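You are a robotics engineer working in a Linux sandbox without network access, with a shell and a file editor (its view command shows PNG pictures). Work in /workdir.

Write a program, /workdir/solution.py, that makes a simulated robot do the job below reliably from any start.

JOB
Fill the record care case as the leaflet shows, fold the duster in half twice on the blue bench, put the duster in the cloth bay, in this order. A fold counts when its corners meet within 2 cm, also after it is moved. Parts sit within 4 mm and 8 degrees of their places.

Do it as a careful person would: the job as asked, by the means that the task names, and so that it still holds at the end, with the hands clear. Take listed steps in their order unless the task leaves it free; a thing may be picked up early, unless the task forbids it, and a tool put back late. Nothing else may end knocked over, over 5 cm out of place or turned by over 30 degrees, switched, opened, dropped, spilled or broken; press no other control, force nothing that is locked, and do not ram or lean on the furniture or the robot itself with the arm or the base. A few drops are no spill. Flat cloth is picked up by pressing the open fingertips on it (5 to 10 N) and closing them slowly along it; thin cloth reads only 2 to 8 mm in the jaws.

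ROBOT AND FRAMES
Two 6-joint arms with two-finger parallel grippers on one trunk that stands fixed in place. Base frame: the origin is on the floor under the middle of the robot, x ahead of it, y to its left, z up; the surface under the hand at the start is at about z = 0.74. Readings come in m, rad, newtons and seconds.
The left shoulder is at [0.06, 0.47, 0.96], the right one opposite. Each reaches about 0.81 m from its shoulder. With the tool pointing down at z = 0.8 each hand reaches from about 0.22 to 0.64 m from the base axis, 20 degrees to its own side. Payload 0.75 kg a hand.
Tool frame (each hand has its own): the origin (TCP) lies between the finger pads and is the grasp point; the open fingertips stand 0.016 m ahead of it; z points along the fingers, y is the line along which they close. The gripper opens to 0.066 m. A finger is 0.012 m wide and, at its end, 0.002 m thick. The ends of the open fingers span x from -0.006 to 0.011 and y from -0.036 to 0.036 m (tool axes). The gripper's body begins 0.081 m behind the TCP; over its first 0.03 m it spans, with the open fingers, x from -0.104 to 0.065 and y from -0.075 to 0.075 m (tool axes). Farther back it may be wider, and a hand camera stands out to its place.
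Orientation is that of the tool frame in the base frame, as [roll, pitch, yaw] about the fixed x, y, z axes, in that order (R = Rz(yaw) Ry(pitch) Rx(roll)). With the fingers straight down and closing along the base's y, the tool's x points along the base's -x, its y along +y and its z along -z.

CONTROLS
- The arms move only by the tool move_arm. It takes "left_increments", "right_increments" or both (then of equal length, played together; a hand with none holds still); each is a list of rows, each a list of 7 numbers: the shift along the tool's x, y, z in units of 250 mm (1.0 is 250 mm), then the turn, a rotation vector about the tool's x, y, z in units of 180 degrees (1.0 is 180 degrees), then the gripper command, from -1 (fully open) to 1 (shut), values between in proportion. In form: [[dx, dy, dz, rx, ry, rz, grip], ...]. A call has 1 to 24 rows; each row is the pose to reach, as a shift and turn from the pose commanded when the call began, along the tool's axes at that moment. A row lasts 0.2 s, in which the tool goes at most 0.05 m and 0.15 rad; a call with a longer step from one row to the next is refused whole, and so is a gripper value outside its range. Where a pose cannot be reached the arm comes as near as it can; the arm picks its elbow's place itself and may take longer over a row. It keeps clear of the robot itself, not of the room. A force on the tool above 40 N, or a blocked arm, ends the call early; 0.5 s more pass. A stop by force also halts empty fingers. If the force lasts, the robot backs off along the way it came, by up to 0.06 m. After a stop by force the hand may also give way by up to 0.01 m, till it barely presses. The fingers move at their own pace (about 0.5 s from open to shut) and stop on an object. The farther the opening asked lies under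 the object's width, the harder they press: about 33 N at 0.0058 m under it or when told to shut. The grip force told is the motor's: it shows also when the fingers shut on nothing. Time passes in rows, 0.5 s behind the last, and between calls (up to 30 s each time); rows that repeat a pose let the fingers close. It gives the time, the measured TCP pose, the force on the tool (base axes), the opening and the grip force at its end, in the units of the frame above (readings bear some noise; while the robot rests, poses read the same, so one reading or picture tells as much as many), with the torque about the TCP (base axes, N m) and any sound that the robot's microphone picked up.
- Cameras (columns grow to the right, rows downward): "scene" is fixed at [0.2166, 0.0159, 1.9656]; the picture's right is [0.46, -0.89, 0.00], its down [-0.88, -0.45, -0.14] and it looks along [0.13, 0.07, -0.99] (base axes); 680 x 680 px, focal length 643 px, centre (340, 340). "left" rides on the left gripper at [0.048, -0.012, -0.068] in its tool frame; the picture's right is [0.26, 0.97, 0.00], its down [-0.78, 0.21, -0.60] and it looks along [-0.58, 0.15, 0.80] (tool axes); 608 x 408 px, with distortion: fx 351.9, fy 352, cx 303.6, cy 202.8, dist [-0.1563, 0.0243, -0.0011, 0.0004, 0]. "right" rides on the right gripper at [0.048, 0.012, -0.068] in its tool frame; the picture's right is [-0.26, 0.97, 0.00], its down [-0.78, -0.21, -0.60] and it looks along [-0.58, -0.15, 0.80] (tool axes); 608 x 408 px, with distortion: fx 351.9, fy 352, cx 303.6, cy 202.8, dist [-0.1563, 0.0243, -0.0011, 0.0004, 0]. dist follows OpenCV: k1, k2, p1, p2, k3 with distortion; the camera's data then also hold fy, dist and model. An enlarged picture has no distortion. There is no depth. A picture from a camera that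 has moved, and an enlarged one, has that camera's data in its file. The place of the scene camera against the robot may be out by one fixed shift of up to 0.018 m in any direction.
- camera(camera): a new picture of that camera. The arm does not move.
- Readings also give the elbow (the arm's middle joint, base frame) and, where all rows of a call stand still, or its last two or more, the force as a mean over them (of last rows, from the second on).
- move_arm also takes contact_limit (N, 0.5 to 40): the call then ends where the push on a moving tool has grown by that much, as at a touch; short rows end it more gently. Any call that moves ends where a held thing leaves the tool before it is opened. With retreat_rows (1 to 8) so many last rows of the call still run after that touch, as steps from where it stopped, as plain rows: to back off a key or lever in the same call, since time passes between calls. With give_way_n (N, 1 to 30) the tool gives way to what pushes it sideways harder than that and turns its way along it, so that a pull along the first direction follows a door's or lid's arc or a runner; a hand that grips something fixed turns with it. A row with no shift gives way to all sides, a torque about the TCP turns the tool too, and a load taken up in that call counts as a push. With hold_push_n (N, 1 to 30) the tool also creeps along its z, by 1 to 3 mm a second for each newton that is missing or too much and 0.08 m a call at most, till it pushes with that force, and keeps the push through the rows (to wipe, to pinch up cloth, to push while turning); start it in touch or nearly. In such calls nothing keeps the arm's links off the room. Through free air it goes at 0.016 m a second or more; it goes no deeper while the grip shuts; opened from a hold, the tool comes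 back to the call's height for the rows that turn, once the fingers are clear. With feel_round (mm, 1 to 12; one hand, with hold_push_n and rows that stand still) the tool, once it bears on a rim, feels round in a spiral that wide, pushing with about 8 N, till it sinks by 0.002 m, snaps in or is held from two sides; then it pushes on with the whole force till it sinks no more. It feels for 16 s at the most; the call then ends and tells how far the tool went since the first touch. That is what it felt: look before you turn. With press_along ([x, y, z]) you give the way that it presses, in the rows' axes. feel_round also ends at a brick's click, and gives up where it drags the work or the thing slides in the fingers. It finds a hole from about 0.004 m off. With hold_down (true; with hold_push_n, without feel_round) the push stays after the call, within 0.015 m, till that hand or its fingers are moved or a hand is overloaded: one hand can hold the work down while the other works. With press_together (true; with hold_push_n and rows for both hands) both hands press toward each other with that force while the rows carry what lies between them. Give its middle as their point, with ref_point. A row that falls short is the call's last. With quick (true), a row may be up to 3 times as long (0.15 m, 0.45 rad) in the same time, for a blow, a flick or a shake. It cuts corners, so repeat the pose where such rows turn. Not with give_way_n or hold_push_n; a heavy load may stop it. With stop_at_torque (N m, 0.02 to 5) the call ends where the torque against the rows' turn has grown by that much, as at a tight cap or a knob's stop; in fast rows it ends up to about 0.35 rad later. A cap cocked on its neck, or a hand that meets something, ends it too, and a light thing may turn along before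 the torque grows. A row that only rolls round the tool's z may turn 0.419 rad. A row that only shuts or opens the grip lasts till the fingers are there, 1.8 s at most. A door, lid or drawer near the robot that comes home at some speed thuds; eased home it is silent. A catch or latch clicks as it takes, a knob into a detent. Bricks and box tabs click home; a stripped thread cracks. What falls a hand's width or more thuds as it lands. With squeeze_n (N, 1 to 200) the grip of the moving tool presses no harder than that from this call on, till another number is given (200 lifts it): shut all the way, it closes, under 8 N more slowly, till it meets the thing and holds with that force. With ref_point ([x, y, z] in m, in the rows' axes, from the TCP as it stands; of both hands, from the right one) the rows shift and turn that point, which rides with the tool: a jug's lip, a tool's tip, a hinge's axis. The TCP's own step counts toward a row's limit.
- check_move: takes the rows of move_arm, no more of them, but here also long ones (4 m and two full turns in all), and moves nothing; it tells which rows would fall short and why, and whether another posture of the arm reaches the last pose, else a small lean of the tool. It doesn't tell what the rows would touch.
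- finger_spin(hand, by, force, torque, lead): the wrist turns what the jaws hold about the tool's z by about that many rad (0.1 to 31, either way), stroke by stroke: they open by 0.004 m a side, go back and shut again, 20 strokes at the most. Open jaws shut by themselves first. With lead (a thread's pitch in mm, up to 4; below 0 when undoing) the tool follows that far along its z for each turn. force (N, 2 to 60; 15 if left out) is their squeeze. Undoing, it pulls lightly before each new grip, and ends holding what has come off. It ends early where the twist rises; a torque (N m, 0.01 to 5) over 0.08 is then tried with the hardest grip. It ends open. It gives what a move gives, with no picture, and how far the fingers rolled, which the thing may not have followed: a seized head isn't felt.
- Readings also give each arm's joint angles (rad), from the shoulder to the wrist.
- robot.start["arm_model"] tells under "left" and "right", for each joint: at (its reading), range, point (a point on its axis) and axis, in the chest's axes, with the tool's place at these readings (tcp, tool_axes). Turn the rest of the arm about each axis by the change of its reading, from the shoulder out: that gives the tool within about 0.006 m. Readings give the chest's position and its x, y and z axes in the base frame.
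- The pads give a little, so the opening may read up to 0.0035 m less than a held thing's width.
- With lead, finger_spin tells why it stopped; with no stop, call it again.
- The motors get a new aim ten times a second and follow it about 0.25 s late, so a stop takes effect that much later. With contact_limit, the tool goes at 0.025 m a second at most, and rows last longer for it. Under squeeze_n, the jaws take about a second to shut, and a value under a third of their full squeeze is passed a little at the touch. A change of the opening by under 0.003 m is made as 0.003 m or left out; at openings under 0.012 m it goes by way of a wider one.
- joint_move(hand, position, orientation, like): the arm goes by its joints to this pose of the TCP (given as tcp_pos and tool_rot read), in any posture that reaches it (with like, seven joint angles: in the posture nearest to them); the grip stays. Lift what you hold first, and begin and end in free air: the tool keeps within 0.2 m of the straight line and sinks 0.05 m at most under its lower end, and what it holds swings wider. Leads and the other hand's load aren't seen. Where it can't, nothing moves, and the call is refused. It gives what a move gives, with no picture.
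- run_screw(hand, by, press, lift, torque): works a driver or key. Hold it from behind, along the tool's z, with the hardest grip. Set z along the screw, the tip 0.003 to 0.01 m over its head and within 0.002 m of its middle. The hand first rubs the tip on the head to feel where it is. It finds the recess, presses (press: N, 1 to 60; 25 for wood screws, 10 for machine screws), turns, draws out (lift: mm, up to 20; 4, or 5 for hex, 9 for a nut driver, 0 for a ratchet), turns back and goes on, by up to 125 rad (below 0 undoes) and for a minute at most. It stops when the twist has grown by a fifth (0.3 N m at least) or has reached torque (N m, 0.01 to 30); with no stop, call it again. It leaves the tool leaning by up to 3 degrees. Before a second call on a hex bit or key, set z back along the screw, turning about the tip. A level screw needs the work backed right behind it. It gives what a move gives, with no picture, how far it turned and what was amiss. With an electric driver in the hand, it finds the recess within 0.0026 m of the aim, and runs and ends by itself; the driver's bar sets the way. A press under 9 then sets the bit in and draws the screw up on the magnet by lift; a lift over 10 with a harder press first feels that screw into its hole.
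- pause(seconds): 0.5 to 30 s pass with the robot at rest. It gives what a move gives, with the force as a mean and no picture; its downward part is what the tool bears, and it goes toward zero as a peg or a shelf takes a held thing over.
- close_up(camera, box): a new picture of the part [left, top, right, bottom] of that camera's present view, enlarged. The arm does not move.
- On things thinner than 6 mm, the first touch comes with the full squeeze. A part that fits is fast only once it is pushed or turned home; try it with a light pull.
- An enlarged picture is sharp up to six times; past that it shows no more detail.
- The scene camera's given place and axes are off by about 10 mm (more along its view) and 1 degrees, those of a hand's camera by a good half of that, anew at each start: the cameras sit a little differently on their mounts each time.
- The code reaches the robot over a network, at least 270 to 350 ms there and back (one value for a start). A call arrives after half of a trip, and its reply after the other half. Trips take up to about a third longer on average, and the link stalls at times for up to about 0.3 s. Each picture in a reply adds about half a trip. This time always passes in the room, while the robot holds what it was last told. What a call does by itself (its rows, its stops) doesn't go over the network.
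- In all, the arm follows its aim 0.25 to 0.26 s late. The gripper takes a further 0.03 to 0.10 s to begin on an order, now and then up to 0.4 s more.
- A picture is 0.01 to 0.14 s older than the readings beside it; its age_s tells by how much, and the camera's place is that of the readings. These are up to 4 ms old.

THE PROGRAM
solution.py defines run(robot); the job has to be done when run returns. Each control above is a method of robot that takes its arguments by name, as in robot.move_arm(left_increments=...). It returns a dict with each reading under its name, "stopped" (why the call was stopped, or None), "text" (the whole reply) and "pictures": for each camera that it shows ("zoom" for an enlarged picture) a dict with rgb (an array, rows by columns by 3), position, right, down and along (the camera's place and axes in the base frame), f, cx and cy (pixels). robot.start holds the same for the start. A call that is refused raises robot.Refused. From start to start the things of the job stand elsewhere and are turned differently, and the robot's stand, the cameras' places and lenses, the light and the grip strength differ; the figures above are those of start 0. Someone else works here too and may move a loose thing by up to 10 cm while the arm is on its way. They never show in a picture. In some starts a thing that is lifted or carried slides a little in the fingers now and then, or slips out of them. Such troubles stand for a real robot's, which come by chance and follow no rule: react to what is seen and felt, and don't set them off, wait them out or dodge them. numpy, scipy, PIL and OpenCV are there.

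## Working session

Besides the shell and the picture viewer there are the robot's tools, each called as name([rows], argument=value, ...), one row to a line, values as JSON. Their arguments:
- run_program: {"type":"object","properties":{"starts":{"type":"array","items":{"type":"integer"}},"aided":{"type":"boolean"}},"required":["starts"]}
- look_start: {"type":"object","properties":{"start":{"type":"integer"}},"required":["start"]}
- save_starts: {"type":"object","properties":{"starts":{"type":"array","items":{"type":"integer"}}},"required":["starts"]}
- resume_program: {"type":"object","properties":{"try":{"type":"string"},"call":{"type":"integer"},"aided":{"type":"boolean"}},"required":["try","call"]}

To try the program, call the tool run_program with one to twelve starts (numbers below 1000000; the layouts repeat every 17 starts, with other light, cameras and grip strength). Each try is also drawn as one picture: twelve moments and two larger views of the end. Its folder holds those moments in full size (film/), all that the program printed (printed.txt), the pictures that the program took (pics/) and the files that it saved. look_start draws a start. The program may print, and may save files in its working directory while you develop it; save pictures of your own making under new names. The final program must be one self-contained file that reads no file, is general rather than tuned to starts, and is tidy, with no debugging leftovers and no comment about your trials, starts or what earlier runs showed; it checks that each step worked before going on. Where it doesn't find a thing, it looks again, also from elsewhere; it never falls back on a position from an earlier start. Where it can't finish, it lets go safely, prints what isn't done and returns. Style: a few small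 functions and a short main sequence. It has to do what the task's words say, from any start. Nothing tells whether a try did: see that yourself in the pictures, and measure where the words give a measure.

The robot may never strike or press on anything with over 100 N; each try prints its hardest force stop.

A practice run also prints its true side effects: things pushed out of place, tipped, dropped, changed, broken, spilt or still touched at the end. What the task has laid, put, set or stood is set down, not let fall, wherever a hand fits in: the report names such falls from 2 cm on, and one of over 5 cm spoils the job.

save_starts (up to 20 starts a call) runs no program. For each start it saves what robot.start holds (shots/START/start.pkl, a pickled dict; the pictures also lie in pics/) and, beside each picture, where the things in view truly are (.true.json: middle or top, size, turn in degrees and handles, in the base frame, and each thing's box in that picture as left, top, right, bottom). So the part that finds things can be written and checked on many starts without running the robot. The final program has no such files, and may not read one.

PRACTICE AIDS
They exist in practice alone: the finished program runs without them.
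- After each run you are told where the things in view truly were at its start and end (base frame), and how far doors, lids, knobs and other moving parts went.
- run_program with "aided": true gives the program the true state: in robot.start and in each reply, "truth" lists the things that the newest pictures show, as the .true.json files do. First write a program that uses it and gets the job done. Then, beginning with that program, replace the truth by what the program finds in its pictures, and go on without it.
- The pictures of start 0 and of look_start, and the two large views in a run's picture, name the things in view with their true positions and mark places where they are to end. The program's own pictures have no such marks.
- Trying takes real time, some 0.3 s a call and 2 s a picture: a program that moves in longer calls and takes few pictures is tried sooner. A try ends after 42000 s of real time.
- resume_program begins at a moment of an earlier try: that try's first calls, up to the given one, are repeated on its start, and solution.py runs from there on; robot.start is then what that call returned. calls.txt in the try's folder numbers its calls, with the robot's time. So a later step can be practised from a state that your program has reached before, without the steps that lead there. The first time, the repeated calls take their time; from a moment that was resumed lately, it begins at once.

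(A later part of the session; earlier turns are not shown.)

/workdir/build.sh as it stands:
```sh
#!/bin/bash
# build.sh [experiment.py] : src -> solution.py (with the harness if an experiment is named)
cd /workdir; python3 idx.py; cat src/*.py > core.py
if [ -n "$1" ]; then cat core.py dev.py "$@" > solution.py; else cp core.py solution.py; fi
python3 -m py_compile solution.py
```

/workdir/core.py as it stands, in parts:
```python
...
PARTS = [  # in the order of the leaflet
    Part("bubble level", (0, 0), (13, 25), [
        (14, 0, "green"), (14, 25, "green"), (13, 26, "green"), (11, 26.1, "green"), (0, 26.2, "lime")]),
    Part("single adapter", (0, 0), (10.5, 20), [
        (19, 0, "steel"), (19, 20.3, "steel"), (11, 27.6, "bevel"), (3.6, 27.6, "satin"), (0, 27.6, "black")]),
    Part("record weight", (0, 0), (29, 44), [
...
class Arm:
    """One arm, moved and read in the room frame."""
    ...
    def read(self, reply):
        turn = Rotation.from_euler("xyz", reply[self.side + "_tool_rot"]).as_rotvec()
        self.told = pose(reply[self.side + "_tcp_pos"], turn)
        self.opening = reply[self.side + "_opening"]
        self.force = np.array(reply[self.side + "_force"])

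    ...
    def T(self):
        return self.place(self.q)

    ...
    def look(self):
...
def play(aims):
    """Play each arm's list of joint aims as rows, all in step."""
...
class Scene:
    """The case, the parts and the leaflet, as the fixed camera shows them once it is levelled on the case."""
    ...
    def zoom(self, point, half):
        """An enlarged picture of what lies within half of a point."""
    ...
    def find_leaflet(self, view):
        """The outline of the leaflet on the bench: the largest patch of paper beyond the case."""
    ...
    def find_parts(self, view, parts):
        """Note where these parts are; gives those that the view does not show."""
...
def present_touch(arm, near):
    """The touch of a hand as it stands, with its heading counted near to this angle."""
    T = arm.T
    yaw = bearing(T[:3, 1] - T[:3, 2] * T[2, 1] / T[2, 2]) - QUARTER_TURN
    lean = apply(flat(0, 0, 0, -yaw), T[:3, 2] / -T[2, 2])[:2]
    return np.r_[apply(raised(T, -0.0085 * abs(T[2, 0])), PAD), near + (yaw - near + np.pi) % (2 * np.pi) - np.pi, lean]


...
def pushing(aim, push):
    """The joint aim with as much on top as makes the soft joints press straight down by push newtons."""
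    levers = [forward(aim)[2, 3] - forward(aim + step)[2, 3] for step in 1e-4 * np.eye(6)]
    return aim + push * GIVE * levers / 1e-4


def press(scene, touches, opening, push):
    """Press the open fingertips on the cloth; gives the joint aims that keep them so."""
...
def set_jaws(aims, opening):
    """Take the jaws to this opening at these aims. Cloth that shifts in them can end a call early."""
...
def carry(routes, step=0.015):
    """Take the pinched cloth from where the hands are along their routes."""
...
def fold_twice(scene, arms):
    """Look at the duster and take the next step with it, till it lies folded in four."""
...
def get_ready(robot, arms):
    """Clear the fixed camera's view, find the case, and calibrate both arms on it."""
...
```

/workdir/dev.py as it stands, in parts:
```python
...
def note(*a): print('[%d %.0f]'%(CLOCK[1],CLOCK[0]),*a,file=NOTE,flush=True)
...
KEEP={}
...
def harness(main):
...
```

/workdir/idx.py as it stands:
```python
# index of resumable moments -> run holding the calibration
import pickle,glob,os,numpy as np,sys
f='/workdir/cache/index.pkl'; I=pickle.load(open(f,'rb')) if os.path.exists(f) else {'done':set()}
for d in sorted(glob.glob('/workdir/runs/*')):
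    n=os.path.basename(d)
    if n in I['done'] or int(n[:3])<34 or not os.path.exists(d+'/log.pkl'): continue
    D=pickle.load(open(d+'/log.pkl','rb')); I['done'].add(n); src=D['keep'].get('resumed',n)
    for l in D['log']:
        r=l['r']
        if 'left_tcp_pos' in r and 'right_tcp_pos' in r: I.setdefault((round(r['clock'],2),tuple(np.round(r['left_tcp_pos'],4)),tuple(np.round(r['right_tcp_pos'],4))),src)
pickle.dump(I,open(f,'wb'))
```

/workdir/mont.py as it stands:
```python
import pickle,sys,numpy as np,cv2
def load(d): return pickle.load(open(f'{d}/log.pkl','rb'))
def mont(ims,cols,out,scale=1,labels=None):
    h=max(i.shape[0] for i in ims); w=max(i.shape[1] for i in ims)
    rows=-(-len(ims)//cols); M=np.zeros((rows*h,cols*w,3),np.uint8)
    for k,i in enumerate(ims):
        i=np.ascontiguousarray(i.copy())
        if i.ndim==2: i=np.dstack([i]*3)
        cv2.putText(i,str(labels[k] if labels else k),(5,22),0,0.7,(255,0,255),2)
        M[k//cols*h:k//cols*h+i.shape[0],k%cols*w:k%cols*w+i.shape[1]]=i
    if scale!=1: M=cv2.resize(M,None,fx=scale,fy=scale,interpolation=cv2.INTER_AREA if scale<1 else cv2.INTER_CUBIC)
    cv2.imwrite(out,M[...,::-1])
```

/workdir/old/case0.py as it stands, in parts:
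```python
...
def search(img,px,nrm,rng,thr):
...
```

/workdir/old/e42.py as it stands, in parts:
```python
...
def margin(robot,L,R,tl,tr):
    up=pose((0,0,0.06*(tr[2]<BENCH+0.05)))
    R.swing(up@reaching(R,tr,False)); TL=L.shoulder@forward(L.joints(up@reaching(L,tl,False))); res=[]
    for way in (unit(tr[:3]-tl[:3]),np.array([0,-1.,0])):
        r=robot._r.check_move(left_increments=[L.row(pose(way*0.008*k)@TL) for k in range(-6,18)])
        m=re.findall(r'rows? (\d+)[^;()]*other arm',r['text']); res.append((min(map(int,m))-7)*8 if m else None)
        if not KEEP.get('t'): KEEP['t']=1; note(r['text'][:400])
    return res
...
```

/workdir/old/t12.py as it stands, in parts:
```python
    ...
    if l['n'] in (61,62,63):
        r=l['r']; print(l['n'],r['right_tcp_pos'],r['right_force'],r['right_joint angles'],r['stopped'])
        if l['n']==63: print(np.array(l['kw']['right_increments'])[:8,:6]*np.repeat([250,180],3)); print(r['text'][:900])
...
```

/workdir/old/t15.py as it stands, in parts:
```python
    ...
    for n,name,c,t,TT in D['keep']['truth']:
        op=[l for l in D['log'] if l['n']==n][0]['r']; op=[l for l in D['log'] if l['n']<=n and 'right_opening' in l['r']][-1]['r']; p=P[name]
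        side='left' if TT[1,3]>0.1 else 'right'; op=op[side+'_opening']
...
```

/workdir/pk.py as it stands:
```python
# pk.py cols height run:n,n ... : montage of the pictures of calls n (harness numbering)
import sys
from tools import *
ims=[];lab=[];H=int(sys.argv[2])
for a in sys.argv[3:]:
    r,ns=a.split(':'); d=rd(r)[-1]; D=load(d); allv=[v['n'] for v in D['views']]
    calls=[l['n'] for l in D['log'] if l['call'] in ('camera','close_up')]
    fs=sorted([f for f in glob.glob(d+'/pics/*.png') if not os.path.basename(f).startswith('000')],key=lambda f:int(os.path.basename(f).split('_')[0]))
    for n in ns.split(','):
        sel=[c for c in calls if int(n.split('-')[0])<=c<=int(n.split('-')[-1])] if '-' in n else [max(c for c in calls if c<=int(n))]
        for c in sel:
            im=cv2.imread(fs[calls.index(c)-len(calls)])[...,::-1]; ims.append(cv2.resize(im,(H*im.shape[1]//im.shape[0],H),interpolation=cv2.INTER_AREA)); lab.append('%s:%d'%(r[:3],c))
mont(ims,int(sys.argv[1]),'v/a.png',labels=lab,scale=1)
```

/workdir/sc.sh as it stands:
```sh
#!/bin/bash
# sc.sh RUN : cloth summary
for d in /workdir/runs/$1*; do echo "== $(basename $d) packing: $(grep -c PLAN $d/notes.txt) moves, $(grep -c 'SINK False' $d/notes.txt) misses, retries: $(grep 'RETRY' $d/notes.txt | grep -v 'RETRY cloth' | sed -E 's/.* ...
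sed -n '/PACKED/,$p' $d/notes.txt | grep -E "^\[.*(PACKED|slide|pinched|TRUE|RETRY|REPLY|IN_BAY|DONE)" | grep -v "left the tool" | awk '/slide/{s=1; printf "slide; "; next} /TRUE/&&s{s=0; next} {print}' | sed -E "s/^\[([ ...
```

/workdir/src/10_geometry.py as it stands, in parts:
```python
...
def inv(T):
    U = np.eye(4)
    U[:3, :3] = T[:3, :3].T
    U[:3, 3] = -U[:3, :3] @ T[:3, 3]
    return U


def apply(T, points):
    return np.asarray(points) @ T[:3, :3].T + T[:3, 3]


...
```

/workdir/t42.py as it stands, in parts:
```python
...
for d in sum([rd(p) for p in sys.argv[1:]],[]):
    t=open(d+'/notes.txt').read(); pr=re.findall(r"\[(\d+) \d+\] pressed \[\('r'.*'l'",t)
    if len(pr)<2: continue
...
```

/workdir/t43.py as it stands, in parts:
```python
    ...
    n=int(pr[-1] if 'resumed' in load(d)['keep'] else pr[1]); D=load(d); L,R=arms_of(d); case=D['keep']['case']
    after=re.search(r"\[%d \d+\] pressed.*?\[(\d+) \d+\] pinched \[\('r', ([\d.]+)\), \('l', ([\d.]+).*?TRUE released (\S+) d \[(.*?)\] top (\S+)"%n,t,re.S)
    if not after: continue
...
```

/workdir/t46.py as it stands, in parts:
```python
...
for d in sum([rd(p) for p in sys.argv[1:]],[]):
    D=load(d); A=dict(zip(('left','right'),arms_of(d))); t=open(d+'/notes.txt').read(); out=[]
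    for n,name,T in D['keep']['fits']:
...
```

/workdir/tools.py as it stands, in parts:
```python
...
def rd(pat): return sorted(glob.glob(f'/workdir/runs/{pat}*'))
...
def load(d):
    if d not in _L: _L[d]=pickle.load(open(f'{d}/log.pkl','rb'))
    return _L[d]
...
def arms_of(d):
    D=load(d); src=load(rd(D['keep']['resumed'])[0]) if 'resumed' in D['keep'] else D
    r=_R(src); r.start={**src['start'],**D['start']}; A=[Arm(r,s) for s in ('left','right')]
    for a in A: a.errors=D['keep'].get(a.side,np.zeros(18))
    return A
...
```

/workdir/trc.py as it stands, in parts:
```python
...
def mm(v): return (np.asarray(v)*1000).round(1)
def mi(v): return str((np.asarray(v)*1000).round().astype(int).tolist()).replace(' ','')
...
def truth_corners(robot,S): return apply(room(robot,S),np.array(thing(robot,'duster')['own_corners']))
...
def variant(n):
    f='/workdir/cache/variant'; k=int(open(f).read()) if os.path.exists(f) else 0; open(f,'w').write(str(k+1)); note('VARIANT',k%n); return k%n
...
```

```bash
cd /workdir; ./sc.sh 144 | sed -E 's/;[0-9]+ END.*IN_BAY/ IN/; s/^[0-9]+ PACKED;//'; python3 t43.py 144
```

```text
== 144_start116 packing: 12 moves, 1 misses, retries: rb 'stopped in row 13 (right hand): the held thing;
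slide; [329 835] pinched [r 1.6 l 1.8];347 released [298 302 4 8 295 299] top 0.753;375 pinched [r 2.1 l 3.0];392 released [5 4 1 2 5 3] top 0.753;429 pinched [r 2.5];440 released [5 5 1 2 5 4] top 0.759 IN True;448 DONE;
== 144_start117 packing: 12 moves, 1 misses, retries: rb 'stopped in row 5 (right hand): the held thing ;
slide; [337 847] pinched [r 1.5 l 1.9];355 released [298 297 2 2 299 298] top 0.743;378 REPLY move_arm stopped in row 1 right hand: the force on the tool passed its limit at 40 N the r;385 pinched [r 1.5 l 2.3];403 released [3 4 5 5 7 3] top 0.767;439 pinched [r 1.9];450 released [13 15 9 5 9 9] top 0.771 IN True;458 DONE;
== 144_start118 packing: 10 moves, 0 misses, retries: 
slide; [281 678] pinched [r 1.9 l 1.9];299 released [298 298 2 1 299 299] top 0.748;325 pinched [r 2.3 l 2.5];342 released [8 7 6 2 3 1] top 0.753;378 pinched [r 2.5];389 released [7 5 4 2 3 1] top 0.761 IN True;397 DONE;
== 144_start119 packing: 17 moves, 2 misses, retries: bl 'the bubble level is not where it was');bl 'the bubble level is not where it was');bl 'the bubble level is not where it was');bl 'the bubble level is not where it was');bl 'the bubble level is not where it was');
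slide; [376 901] pinched [r 1.6 l 1.9];394 released [298 297 3 2 300 299] top 0.747;420 pinched [r 2.2 l 1.9];438 released [ 35 110 115 76 81 6] top 0.768;
<run_path>.Unfinished: the duster's outline was not found
== 144_start120 packing: 10 moves, 0 misses, retries: 
slide; [296 726] pinched [r 1.7 l 1.7];314 released [298 296 4 3 301 299] top 0.749;341 pinched [r 2.2 l 1.7];358 released [ 26 92 100 66 74 10] top 0.767;slide; slide; ;
<run_path>.Unfinished: the duster's outline was not found
== 144_start121 packing: 14 moves, 4 misses, retries: 
slide; [382 961] pinched [r 1.6 l 1.8];400 released [297 300 2 6 296 299] top 0.752;427 pinched [r 1.6 l 3.3];445 released [10 7 4 16 14 3] top 0.76;480 pinched [r 1.6];491 released [13 8 3 16 15 7] top 0.775 IN True;499 DONE;
== 144_start122 packing: 10 moves, 1 misses, retries: 
slide; [293 722] pinched [r 1.6 l 1.8];311 released [296 297 1 1 296 297] top 0.745;331 REPLY move_arm stopped in row 2 right hand: the force on the tool passed its limit at 40 N the r;336 pinched [r 1.6 l 3.2];353 released [4 3 2 2 3 1] top 0.758;390 pinched [r 1.9];401 released [ 9 11 5 4 8 8] top 0.779 IN True;409 DONE;
== 144_start123 packing: 15 moves, 1 misses, retries: rw 'the record weight is not where it was');
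slide; [354 896] pinched [r 1.8 l 1.8];372 released [299 299 1 1 298 298] top 0.749;403 pinched [r 1.8 l 5.3];421 released [8 8 7 2 3 2] top 0.758;457 pinched [r 2.1];468 released [11 12 9 5 5 3] top 0.783 IN True;476 DONE;
== 144_start124 packing: 10 moves, 0 misses, retries: 
slide; [290 707] pinched [r 1.5 l 1.7];308 released [297 300 2 5 295 298] top 0.752;337 pinched [r 1.9 l 1.9];355 released [12 92 94 81 83 2] top 0.774;
<run_path>.Unfinished: the duster's outline was not found
== 144_start125 packing: 11 moves, 5 misses, retries: 
slide; [333 814] pinched [r 1.6 l 1.9];351 released [296 296 3 1 296 296] top 0.752;380 pinched [r 2.4 l 3.0];398 released [3 2 2 1 2 2] top 0.753;434 pinched [r 3.8];445 released [4 4 2 3 3 2] top 0.76 IN True;453 DONE;
== 144_start126 packing: 10 moves, 4 misses, retries: sa 'the single adapter is not where it was');
slide; [295 738] pinched [r 1.6 l 1.6];313 released [298 299 1 1 297 298] top 0.75;341 pinched [r 1.6 l 3.0];359 released [44 46 43 2 5 4] top 0.763;
<run_path>.Unfinished: the duster's corners do not meet
== 144_start127 packing: 10 moves, 2 misses, retries: 
slide; [286 707] pinched [r 1.9 l 1.9];304 released [298 300 2 3 297 299] top 0.752;331 pinched [r 2.1 l 2.9];349 released [9 5 2 3 9 5] top 0.752;387 pinched [r 1.7];398 released [13 13 8 2 8 8] top 0.765 IN True;406 DONE;
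44_start116 max 5 R 2.1 L 3.0 inset R 19.3 L 10.1 Fz 26 31
   Rdx -1 -1 -2 -2 -1 -2 -2 -2 -2 -2 -2 -2 -1 -1 | Rdy 0 1 0 1 1 | Ldx 1 2 2 2 2 1 1 1 1 1 2 2 2 2 | Ldy 0 -1 -1 -2 -1
44_start117 max 7 R 1.5 L 2.3 inset R 18.9 L 9.8 Fz 28 28
   Rdx 0 0 0 1 1 1 1 1 2 1 1 2 2 1 1 1 | Rdy 0 1 2 1 1 | Ldx 0 0 0 0 0 0 0 -1 0 0 1 0 0 0 0 0 | Ldy -1 -2 -3 -3 -3
44_start118 max 8 R 2.3 L 2.5 inset R 18.7 L 10.6 Fz 30 32
   Rdx 0 0 -2 -2 -1 -1 -1 -1 -1 1 1 1 0 | Rdy 0 0 0 1 | Ldx 1 1 0 0 0 -1 -1 -1 -1 -1 0 0 0 | Ldy -1 -2 -2 -2
44_start119 max 115 R 2.2 L 1.9 inset R 18.4 L 11.1 Fz 28 30
   Rdx 0 0 -1 -1 -2 -2 -2 -1 -1 0 0 0 | Rdy 1 1 1 0 | Ldx 0 0 0 -1 -1 -1 -1 -1 0 0 0 0 | Ldy 0 -1 -1 -1
44_start120 max 100 R 2.2 L 1.7 inset R 19.0 L 11.0 Fz 26 28
   Rdx -1 -1 -1 -2 -2 -2 -2 -2 -2 -2 -2 -3 -3 -3 | Rdy 1 3 2 1 1 | Ldx 0 1 0 0 0 0 0 0 0 -1 0 0 0 0 | Ldy -1 -2 -2 -2 -2
44_start121 max 16 R 1.6 L 3.3 inset R 19.1 L 9.4 Fz 28 29
   Rdx 0 0 1 0 0 0 -1 -1 0 0 0 1 1 | Rdy 1 2 3 2 | Ldx 0 0 -1 -1 -1 -1 -1 -1 0 0 0 0 0 | Ldy -1 -1 -2 -3
44_start122 max 4 R 1.6 L 3.2 inset R 17.3 L 11.5 Fz 23 30
   Rdx -1 -1 -1 -2 -2 -2 -3 -2 -1 -1 -1 -1 | Rdy 0 0 1 1 | Ldx 0 0 0 0 0 0 0 1 1 1 2 2 | Ldy 0 0 0 -1
44_start123 max 8 R 1.8 L 5.3 inset R 18.0 L 11.0 Fz 25 28
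   Rdx -1 0 -1 -1 -1 -2 -2 -1 -2 -2 -2 -2 -4 -4 -4 -4 -4 | Rdy 0 0 1 1 2 3 | Ldx 0 0 1 0 1 0 0 1 0 0 0 1 1 0 0 0 0 | Ldy -1 -1 -1 -1 -2 -2
44_start124 max 94 R 1.9 L 1.9 inset R 18.2 L 11.0 Fz 26 31
   Rdx -1 0 -2 -2 -2 -3 -2 -2 -2 -3 -4 -3 -4 -4 -4 | Rdy 0 0 1 1 2 | Ldx 0 0 0 0 0 0 1 1 1 1 1 1 1 1 1 | Ldy -1 -1 -1 -1 -2
44_start125 max 3 R 2.4 L 3.0 inset R 18.5 L 9.7 Fz 26 30
   Rdx -1 0 0 -1 -1 -1 -1 -1 -1 -1 -2 -2 -2 -2 -2 | Rdy 1 1 1 2 2 | Ldx 1 1 2 2 2 2 2 2 1 1 1 1 1 2 2 | Ldy -1 -1 -1 -2 -1
44_start126 max 46 R 1.6 L 3.0 inset R 14.4 L 12.8 Fz 26 27
   Rdx 0 1 1 2 2 3 3 3 3 0 0 0 -1 -1 | Rdy 1 1 1 1 2 | Ldx 0 0 0 0 0 0 0 0 1 1 1 0 0 0 | Ldy 0 -1 -1 -1 -1
44_start127 max 9 R 2.1 L 2.9 inset R 19.2 L 10.0 Fz 24 30
   Rdx -1 -2 -2 -2 -2 -2 -3 -2 -2 -3 -3 -2 -2 | Rdy 0 0 1 1 | Ldx 1 2 2 2 2 2 1 1 1 2 3 3 3 | Ldy 0 -1 -1 -2
```

```bash
cd /workdir && cat > t47.py <<'E'
from tools import *
import re,sys
out=[]
for d in sum([rd(p) for p in sys.argv[1:]],[]):
    if not os.path.exists(d+'/log.pkl'): continue
    t=open(d+'/notes.txt').read(); pr=re.findall(r"\[(\d+) \d+\] pressed \[\('r'.*'l'",t)
    if len(pr)<(1 if 'resumed' in load(d)['keep'] else 2): continue
    n=int(pr[-1] if 'resumed' in load(d)['keep'] else pr[1]); D=load(d); L,R=arms_of(d); case=D['keep']['case']
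    after=re.search(r"\[%d \d+\] pressed.*?\[(\d+) \d+\] pinched \[\('r', ([\d.]+)\), \('l', ([\d.]+).*?TRUE released (\S+) d \[(.*?)\] top (\S+)"%n,t,re.S)
    if not after: continue
    rows=[]
    for l in D['log']:
        if n<=l['n']<int(after[1]) and l['call']=='move_arm':
            R.read(l['r']); L.read(l['r']); rows.append([np.r_[apply(inv(case),present_touch(a,1.57)[:3])*1000,a.opening*1000,a.force,a.T[2,1]] for a in (R,L)])
    rows=np.array(rows); ks=[k for k in D['keep']['corners'] if k<n]
    if not ks: continue
    c=apply(inv(case),D['keep']['corners'][max(ks)])*1000
    out.append((float(after[3]),'%s max %3d R %s L %s | Rin %.0f Rx %4.1f | L top %4.1f bot %4.1f Lx %4.1f %4.1f z %.1f roll %3.0f F %.0f %.0f %.0f'%(d.split('/')[-1].replace('start',''),max(map(int,after[5].split())),after[2],after[3],rows[0,0,1]-c[:,1].mean()+149.7,rows[0,0,0]-c[:,0].mean()-(c[[0,3],1].mean()-c[[1,2],1].mean())/2,c[:2,1].mean()-rows[0,1,1],c[2:,1].mean()-rows[0,1,1],rows[0,1,0]-c[:2,0].mean(),rows[0,1,0]-c[2:,0].mean(),rows[0,1,2],rows[0,1,7]*1000,rows[0,1,6],rows[len(rows)//2,1,6],rows[-1,1,6])))
for o in sorted(out): print(o[1])
E
python3 t47.py 126 127 136 143 144
```

```text
144_120 max 100 R 2.2 L 1.7 | Rin 19 Rx  0.7 | L top 11.3 bot 10.8 Lx  4.3  1.7 z 2.4 roll  -3 F 28 4 32
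136_85 max  89 R 2.1 L 1.8 | Rin 13 Rx  0.4 | L top 11.4 bot  9.4 Lx  1.1  1.1 z 1.1 roll  -5 F 25 28 32
144_119 max 115 R 2.2 L 1.9 | Rin 18 Rx -1.5 | L top 11.1 bot 11.1 Lx  0.4 -1.1 z 0.9 roll   1 F 30 30 32
144_124 max  94 R 1.9 L 1.9 | Rin 18 Rx  0.2 | L top 12.0 bot 10.0 Lx  1.8  4.3 z 2.3 roll  -5 F 31 34 32
144_117 max   7 R 1.5 L 2.3 | Rin 19 Rx -2.0 | L top  9.8 bot  9.8 Lx  1.8  0.8 z 1.8 roll  -3 F 28 4 32
136_86 max   5 R 2.2 L 2.4 | Rin 12 Rx  2.5 | L top 10.1 bot  8.1 Lx  1.8  0.3 z 2.1 roll   1 F 31 32 30
144_118 max   8 R 2.3 L 2.5 | Rin 19 Rx -1.3 | L top 11.1 bot 10.1 Lx  4.1  3.6 z 2.0 roll  -7 F 32 28 33
126_60 max   9 R 3.6 L 2.6 | Rin 20 Rx  3.0 | L top 11.8 bot  9.3 Lx -0.5  2.0 z 0.9 roll  -2 F 32 4 32
136_81 max  18 R 1.8 L 2.6 | Rin 12 Rx  0.6 | L top  9.9 bot  9.4 Lx  2.3  3.3 z 1.3 roll  -3 F 27 3 30
143_105 max  50 R 2.4 L 2.6 | Rin 14 Rx -1.6 | L top 11.9 bot 11.9 Lx  1.5  1.0 z 0.5 roll  -1 F 26 4 30
143_112 max   8 R 2.2 L 2.6 | Rin 14 Rx -0.9 | L top 11.2 bot  9.7 Lx  2.4  1.4 z 1.1 roll  -7 F 29 35 31
136_82 max  55 R 1.8 L 2.7 | Rin 10 Rx  1.0 | L top 10.6 bot 10.1 Lx  1.8  0.8 z 2.1 roll  -5 F 27 31 33
143_110 max   9 R 2.3 L 2.7 | Rin 14 Rx -1.7 | L top 10.6 bot 10.6 Lx  2.3  1.8 z 0.3 roll  -5 F 27 32 33
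143_107 max   6 R 1.8 L 2.8 | Rin 19 Rx -1.1 | L top 11.4 bot  9.4 Lx  1.5  3.0 z 1.6 roll  -5 F 27 33 34
127_75 max  15 R 1.8 L 2.9 | Rin 17 Rx  3.6 | L top 11.1 bot  8.1 Lx -0.7  1.3 z 0.6 roll  -2 F 27 28 30
144_127 max   9 R 2.1 L 2.9 | Rin 19 Rx  0.5 | L top 11.0 bot  9.0 Lx  0.6  2.1 z 1.2 roll   1 F 30 27 32
127_70 max   7 R 1.6 L 3.0 | Rin 17 Rx  1.4 | L top 10.9 bot  8.9 Lx  1.1  3.1 z -0.8 roll  -1 F 22 24 29
136_78 max  45 R 2.2 L 3.0 | Rin 11 Rx  4.2 | L top 11.5 bot 10.0 Lx  1.7  2.2 z 1.4 roll  -3 F 25 28 28
143_108 max   5 R 1.6 L 3.0 | Rin 19 Rx -1.9 | L top 11.5 bot 10.0 Lx  1.3  3.8 z 2.1 roll  -6 F 26 30 32
143_109 max   5 R 1.5 L 3.0 | Rin 20 Rx -0.4 | L top 11.6 bot  8.6 Lx  2.3  3.8 z 1.7 roll  -1 F 29 5 29
143_115 max   4 R 2.2 L 3.0 | Rin 20 Rx  0.8 | L top 10.5 bot  9.0 Lx  2.8  3.3 z 1.8 roll  -7 F 27 30 32
144_116 max   5 R 2.1 L 3.0 | Rin 19 Rx -1.0 | L top 12.3 bot  7.8 Lx -0.6  2.9 z 1.0 roll  -0 F 31 29 32
144_125 max   3 R 2.4 L 3.0 | Rin 18 Rx -2.1 | L top 10.7 bot  8.7 Lx  0.3  0.3 z 1.4 roll  -0 F 30 31 28
144_126 max  46 R 1.6 L 3.0 | Rin 14 Rx -3.3 | L top 12.8 bot 12.9 Lx  0.4  1.4 z 0.9 roll  -1 F 27 32 29
126_61 max  18 R 1.7 L 3.1 | Rin 18 Rx  1.7 | L top 10.1 bot  8.1 Lx -0.2 -0.2 z 1.2 roll  -3 F 29 30 29
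127_67 max   8 R 1.7 L 3.1 | Rin 17 Rx  0.2 | L top 10.7 bot 11.2 Lx  0.9  1.4 z -0.3 roll   0 F 25 29 30
127_74 max   3 R 2.2 L 3.1 | Rin 15 Rx  3.3 | L top 10.9 bot  8.4 Lx  0.6  1.5 z 1.1 roll  -0 F 34 4 27
144_122 max   4 R 1.6 L 3.2 | Rin 17 Rx -2.1 | L top 11.8 bot 11.3 Lx  2.6  3.1 z 1.2 roll  -3 F 30 28 33
126_64 max   3 R 2.2 L 3.3 | Rin 15 Rx -0.3 | L top 10.4 bot  9.4 Lx  0.3  0.3 z -0.4 roll   4 F 28 4 28
143_113 max   8 R 1.6 L 3.3 | Rin 18 Rx -0.9 | L top 10.0 bot  8.4 Lx  3.4  4.4 z 2.0 roll  -3 F 30 35 36
144_121 max  16 R 1.6 L 3.3 | Rin 19 Rx -2.9 | L top 10.9 bot  7.9 Lx -0.7  1.3 z 0.2 roll   0 F 29 28 34
136_83 max  47 R 2.0 L 3.4 | Rin 9 Rx  0.7 | L top 11.5 bot 11.0 Lx  2.9  2.9 z 2.3 roll  -4 F 28 29 32
143_104 max   4 R 1.8 L 3.4 | Rin 21 Rx -1.7 | L top 12.3 bot 10.3 Lx -0.7  1.3 z 1.0 roll   2 F 28 2 35
143_111 max   4 R 2.3 L 3.4 | Rin 17 Rx -1.2 | L top 11.3 bot  9.8 Lx  1.9  1.9 z 1.1 roll  -1 F 31 4 33
143_114 max   4 R 2.9 L 3.5 | Rin 18 Rx -1.5 | L top 11.7 bot 11.2 Lx  2.0  2.5 z 0.9 roll   0 F 29 31 34
126_65 max   5 R 2.4 L 3.7 | Rin 12 Rx  1.8 | L top 10.9 bot 10.4 Lx  2.2  2.2 z 1.3 roll   0 F 28 29 32
126_62 max   4 R 1.7 L 4.0 | Rin 18 Rx -1.1 | L top  9.9 bot  7.9 Lx  1.1  3.1 z 0.5 roll  -3 F 28 26 24
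127_71 max   4 R 2.4 L 4.3 | Rin 17 Rx  2.1 | L top 11.2 bot 11.7 Lx  0.9  1.4 z 1.7 roll  -3 F 30 32 30
143_106 max   6 R 1.6 L 4.6 | Rin 18 Rx -2.4 | L top 12.0 bot  9.5 Lx  0.1  1.6 z 0.3 roll   0 F 27 28 29
144_123 max   8 R 1.8 L 5.3 | Rin 18 Rx -2.0 | L top 10.7 bot 11.2 Lx -0.0  0.5 z -0.4 roll  -1 F 28 29 31
136_88 max 147 R 1.7 L 7.8 | Rin 10 Rx  0.5 | L top 11.6 bot 11.1 Lx  1.6  2.6 z 1.1 roll  -2 F 30 2 33
```

```bash
cd /workdir && sed -n '/PACKED/,$p' runs/144_start126/notes.txt | grep -E "see |pressed|LIFTED|TRUE|REPLY" | tail -9 | cut -c1-200; python3 pk.py 4 330 144_start126:342,343,359 144_start119:421,422,438 144_start120:342,343 144_start124:338,339 144_start116:376,377
```

```text
[313 786] TRUE released [[190,557,2],[-108,554,2],[-109,554,1],[189,557,1]] d [298 299   1   1 297 298] top 0.75
[320 804] see l [[-108,404],[192,408],[192,556],[-111,555]] spans [[300,302],[151,148]] off [[-2,1],[3,-1],[2,-1],[-3,1]]
[326 824] pressed [('r', '[0,-1,2]', 'roll', np.float64(-0.002), 'lean', 0.53, 26.0), ('l', '[1,-1,1]', 'roll', np.float64(-0.001), 'lean', -0.26, 27.0)]
[330 832] REPLY move_arm stopped in row 1 (right hand): the held thing left the tool; the commanded pose is now the measured one
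[334 838] REPLY move_arm stopped in row 1 (right hand): the held thing left the tool; the commanded pose is now the measured one
[336 841] REPLY move_arm stopped in row 1 (right hand): the held thing left the tool; the commanded pose is now the measured one
[345 854] LIFTED [32,420,153] [37,541,154] [[45,571,44],[34,551,22],[36,553,18],[48,555,20]]
[359 891] TRUE released [[-78,594,1],[-117,573,2],[-119,574,1],[-118,578,1]] d [44 46 43  2  5  4] top 0.763
[366 910] see l [[-132,419],[18,410],[37,552],[-118,604]] spans [[151,164],[186,144]] off [[40,-10],[2,-31],[0,-30],[1,-26]]
```

View /workdir/v/a.png

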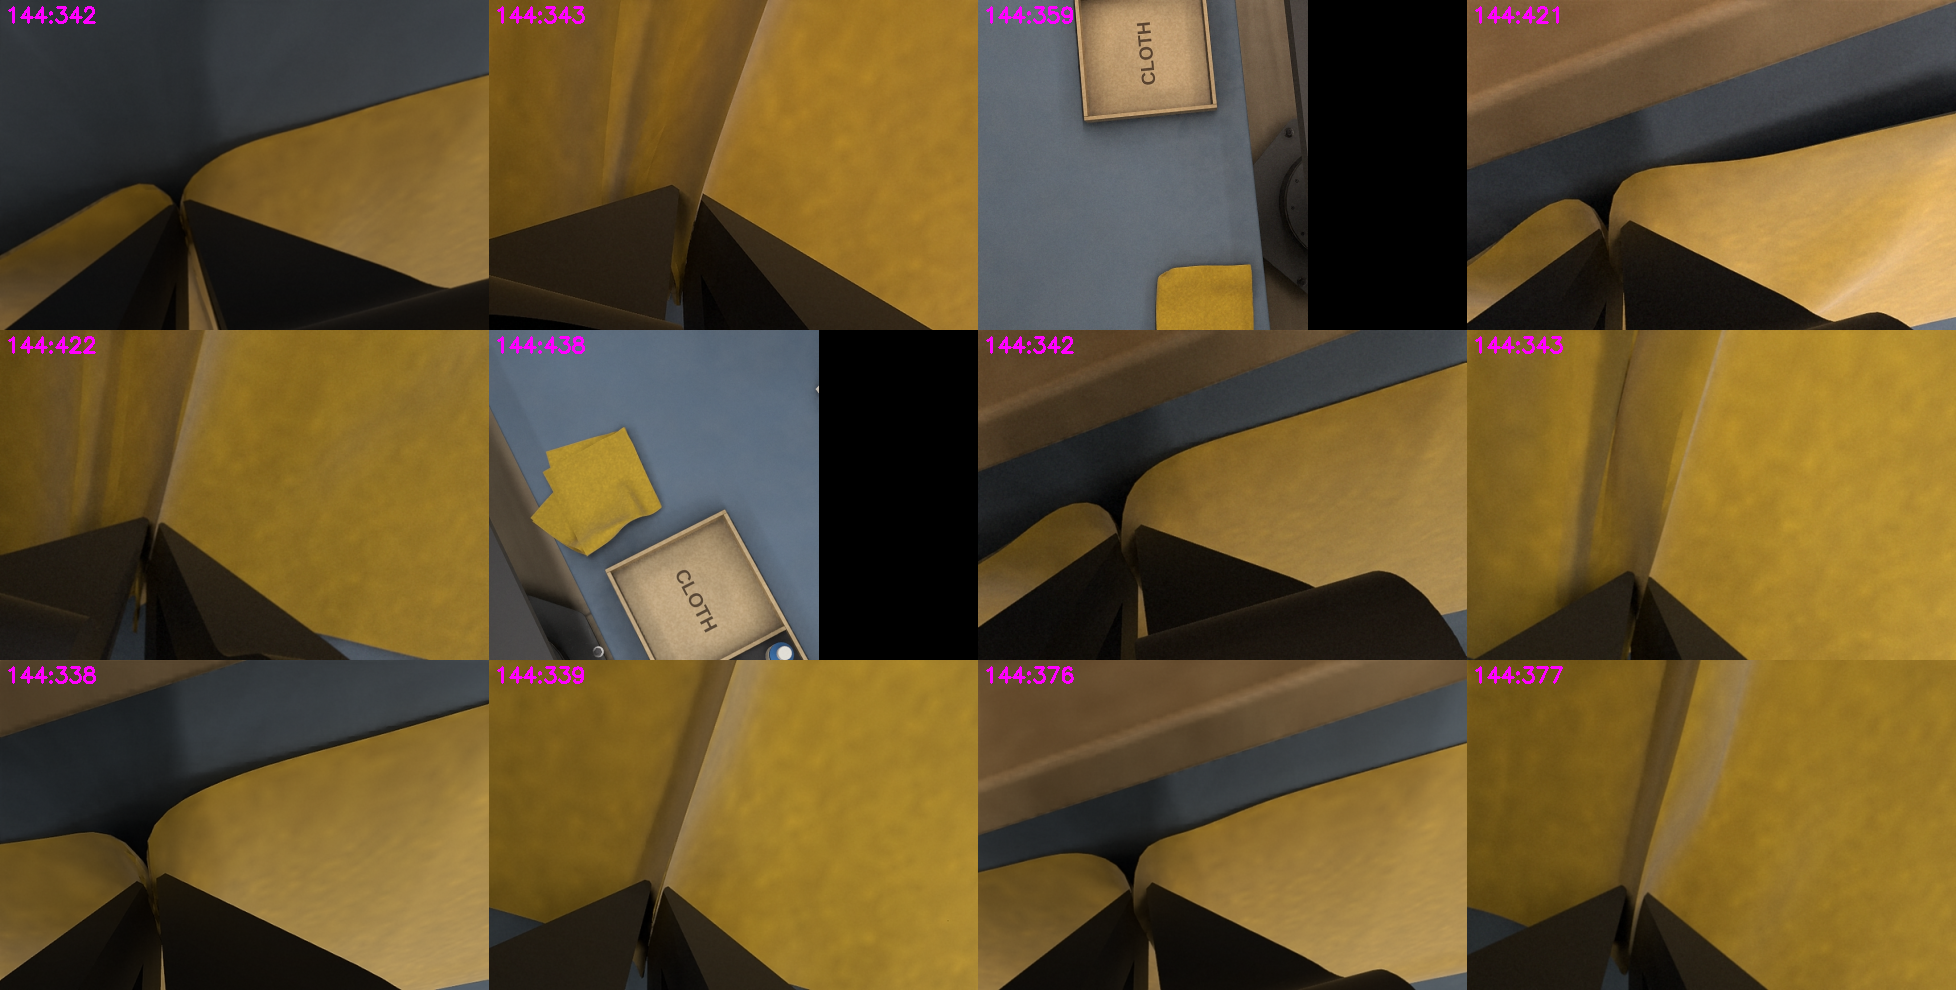

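```bash
cd /workdir
cat > t48.py <<'E'
from tools import *
import re,sys
out=[]
for d in sum([rd(p) for p in sys.argv[1:]],[]):
    if not os.path.exists(d+'/log.pkl'): continue
    t=open(d+'/notes.txt').read(); pr=re.findall(r"\[(\d+) \d+\] pressed \[\('r'.*'l'",t)
    if len(pr)<2: continue
    n=int(pr[1]); D=load(d)
    after=re.search(r"\[%d \d+\] pressed.*?\[(\d+) \d+\] pinched \[\('r', ([\d.]+)\), \('l', ([\d.]+).*?TRUE released (\S+) d \[(.*?)\] top (\S+)"%n,t,re.S)
    if not after: continue
    s=''
    for l in D['log']:
        if n<l['n']<int(after[1]) and l['call']=='move_arm':
            row=np.array(l['kw']['left_increments'][0]); st=l['r']['stopped'] or ''
            s+=('m' if np.abs(row[:6]).max()>1e-4 else '')+'%d'%round(l['r']['left_opening']*1000)+('R' if 'right' in st else 'L' if st else '')+' '
    out.append((float(after[3]),'%s %3d L %s %s'%(d.split('/')[-1].replace('start',''),max(map(int,after[5].split())),after[3],s)))
for o in sorted(out): print(o[1])
print([ (l['r']['clock'],l['r']['left_opening'],l['r']['left_gripper_force'],l['r']['left_force'][2],l['r']['right_opening'],l['r']['right_gripper_force'],l['r']['right_force'][2]) for l in D['log'] if n<=l['n']<int(after[1]) and l['call']=='move_arm'])
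E
python3 t48.py 136 143 144
```

```text
Traceback (most recent call last):
  File "/workdir/t48.py", line 14, in <module>
    row=np.array(l['kw']['left_increments'][0]); st=l['r']['stopped'] or ''
                 ~~~~~~~^^^^^^^^^^^^^^^^^^^
KeyError: 'left_increments'
```

```bash
cd /workdir && sed -i "s/and l\['call'\]=='move_arm':$/and 'left_increments' in l['kw'] and len(s)<70:/" t48.py && python3 t48.py 136 143 144
```

```text
144_120 100 L 1.7 40 36 30 26 21L m21 16L m16 12 8R m8 6 2 2 
136_85  89 L 1.8 40 36 32 27 21 17 12 10R m8 4 2 2 
144_119 115 L 1.9 39 36 31 27 21 17 11L m14 8 4 2 2 
144_124  94 L 1.9 39 34L m35 30L m30 26 21L m23 18 13 11 5L m5 2 2 
144_117   7 L 2.3 40 35R m35 32 26L m26 23 16L m17 13R m13 11 5R m5 2 2 
136_86   5 L 2.4 39 36L m36 30 26 22 17 12 10 10 3 3 
144_118   8 L 2.5 40 35 31 26 22 17L m17 12 10 7R m4 2 2 
136_81  18 L 2.6 40 36 32 27 22 16 12L m12 9L m9 6 3 3 
143_105  50 L 2.6 39 34R m34 31 25R m27 21 17L m16 13 11 8R m4 3 3 
143_112   8 L 2.6 40 37 30L m32 26 22R m22 17 14 11 3R m5 3 3 
136_82  55 L 2.7 40 35 32 26 21 16L m18 13 9 9 3R m3 3 
143_110   9 L 2.7 40 35 30L m32 26 22R m22 18 12L m12 10 4L m4 3 3 
143_107   6 L 2.8 40 35 32 26 22 18R m18 14 8 4R m5 3 3 
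144_127   9 L 2.9 40 36 31 27 22R m22 18 12 8R m8 6 4 4 
136_78  45 L 3.0 40 34 31 27 22 18 12 12L m8 5 3 3 
143_108   5 L 3.0 40 36 32R m32 26 24R m23 18 13 10 5 3 3 
143_109   5 L 3.0 41 36R m36 32 27R m27 21 16L m17 13 8R m8 6 3 3 
143_115   4 L 3.0 39 35L m35 31 26R m26 22R m22 18 14L m14 9 6R m6 4 4 
144_116   5 L 3.0 40 36 32 26 23R m23 18 13 8R m8 3L m5 3 3 
144_125   3 L 3.0 40 35R m35 31 26 21L m21 17 13R m13 9L m9 6 4 4 
144_126  46 L 3.0 40 36 32 28R m27 22 17 12R m12 8R m9 6 3 3 
144_122   4 L 3.2 40 36 31 27 21 16 14L m14R m8 6 3 3 
143_113   8 L 3.3 40 34L m34 32 26L m27 21 18 12L m12 10R m9 6 6 6 
144_121  16 L 3.3 40 35 31 26 21 17 12 13L m8 6L m5 3 3 
136_83  47 L 3.4 39 36 32 26 22 16 12R m12 9 9 9 9 
143_104   4 L 3.4 40 35 32R m30 26 23L m22 16L m18 13 11 6L m3 3 3 
143_111   4 L 3.4 39 34L m35 31 25L m27 21 16L m17 15 9R m8 6 4 4 
143_114   4 L 3.5 40 34 31L m31 27 20R m22 17 14R m12 9 6 6 6 
143_106   6 L 4.6 39 34L m34 30 26 22L m23 18 14R m13 8 7 7 7 
144_123   8 L 5.3 40 36R m36 30 27L m27 21 16L m17 14R m14 8L m8 6L m6 6 6 
136_88 147 L 7.8 40 36R m36 32R m32 26 22 17 12 8R m8 5L m5 2 2 m2 8 14 20 m20 m20 20 m66 
[(791.2, 0.0449, 0.1, 29.8, 0.0451, 0.0, 24.1), (792.9, 0.0397, 0.1, 29.1, 0.0397, 0.0, 26.1), (794.7, 0.0357, 0.0, 29.7, 0.0363, 0.2, 26.4), (796.1, 0.0309, 0.0, 29.7, 0.0307, 0.1, 25.7), (797.9, 0.0269, 0.1, 30.1, 0.0256, 5.6, 25.6), (799.4, 0.0221, 0.1, 3.8, 0.0199, 0.8, 1.2), (801.1, 0.0221, 0.0, 27.1, 0.0225, 0.1, 29.9), (802.8, 0.0176, 0.1, 27.4, 0.0168, 0.0, 30.2), (804.1, 0.0122, 9.2, 29.5, 0.0122, 4.7, 30.1), (805.8, 0.0078, 3.7, 3.8, 0.0126, 0.1, 0.6), (807.1, 0.0078, 4.0, 35.1, 0.008, 0.1, 25.5), (808.9, 0.0057, 7.1, 31.1, 0.0044, 0.1, 26.9), (810.1, 0.0036, 31.0, 32.1, 0.0021, 31.1, 28.8), (811.1, 0.0036, 31.4, 32.2, 0.0021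, 30.5, 29.5)]
```

```bash
cd /workdir && cat > e62.py <<'E'

def peek(S,label,*arms):
    for a in arms: a.look()
    S.robot.camera(camera='scene'); note('PEEK',label,[(a.side[0],mm(a.opening).item(),a.force[2].item()) for a in arms],mi(apply(inv(S.case),truth_corners(S.robot,S))[:,:2]))
def cloth_only(robot):
    arms=[Arm(robot,'left'),Arm(robot,'right')]; S=Scene.__new__(Scene)
    S=get_ready(robot,arms); KEEP['case']=S.case
    for a in arms: KEEP[a.side]=a.errors; KEEP[a.side+'_bench']=a.bench
    v=S.zoom(apply(S.case,(0.15,0,0)),0.38); S.find_leaflet(v); S.find_parts(v,PARTS)
    return S,arms
_pinch=pinch
def pinch(scene,touches,opening,push,creep=0):
    if push<25: return _pinch(scene,touches,opening,push,creep)
    right,left=touches; v=variant(2)
    aims=press(scene,touches,opening,9)
    strong={a:pushing(aims[a],18) for a in aims}; aims[right]=strong[right]
    play({a:[aims[a]]*2 for a in aims})
    for share in [*np.linspace(0.1,1,10),1]: set_jaws(aims,opening*(1-share))
    peek(scene,'weak',left,right)
    aims=strong; play({a:[aims[a]]*3 for a in aims})
    def jaws(o):
        for a in ([left],[left,right])[v]: a.grip=o
        for _ in range(2):
            with suppress(Retry): return play({a:[aim] for a,aim in aims.items()})
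    for share in np.linspace(0.1,1,10): jaws(opening*share)
    peek(scene,'opened',left,right)
    for share in [*np.linspace(0.1,1,10),1]: jaws(opening*(1-share))
    peek(scene,'again',left,right)
    carry({arm: [present_touch(arm, touch[3]) + (0, 0, 0.01, 0, 0, 0)] for arm, touch in touches.items()}, 0.004)
def main(robot):
    S,arms=cloth_only(robot)
    with suppress(Unfinished): fold_twice(S,arms)
run=harness(main)
E
./build.sh trc.py e62.py
```

```text
(no output)
```

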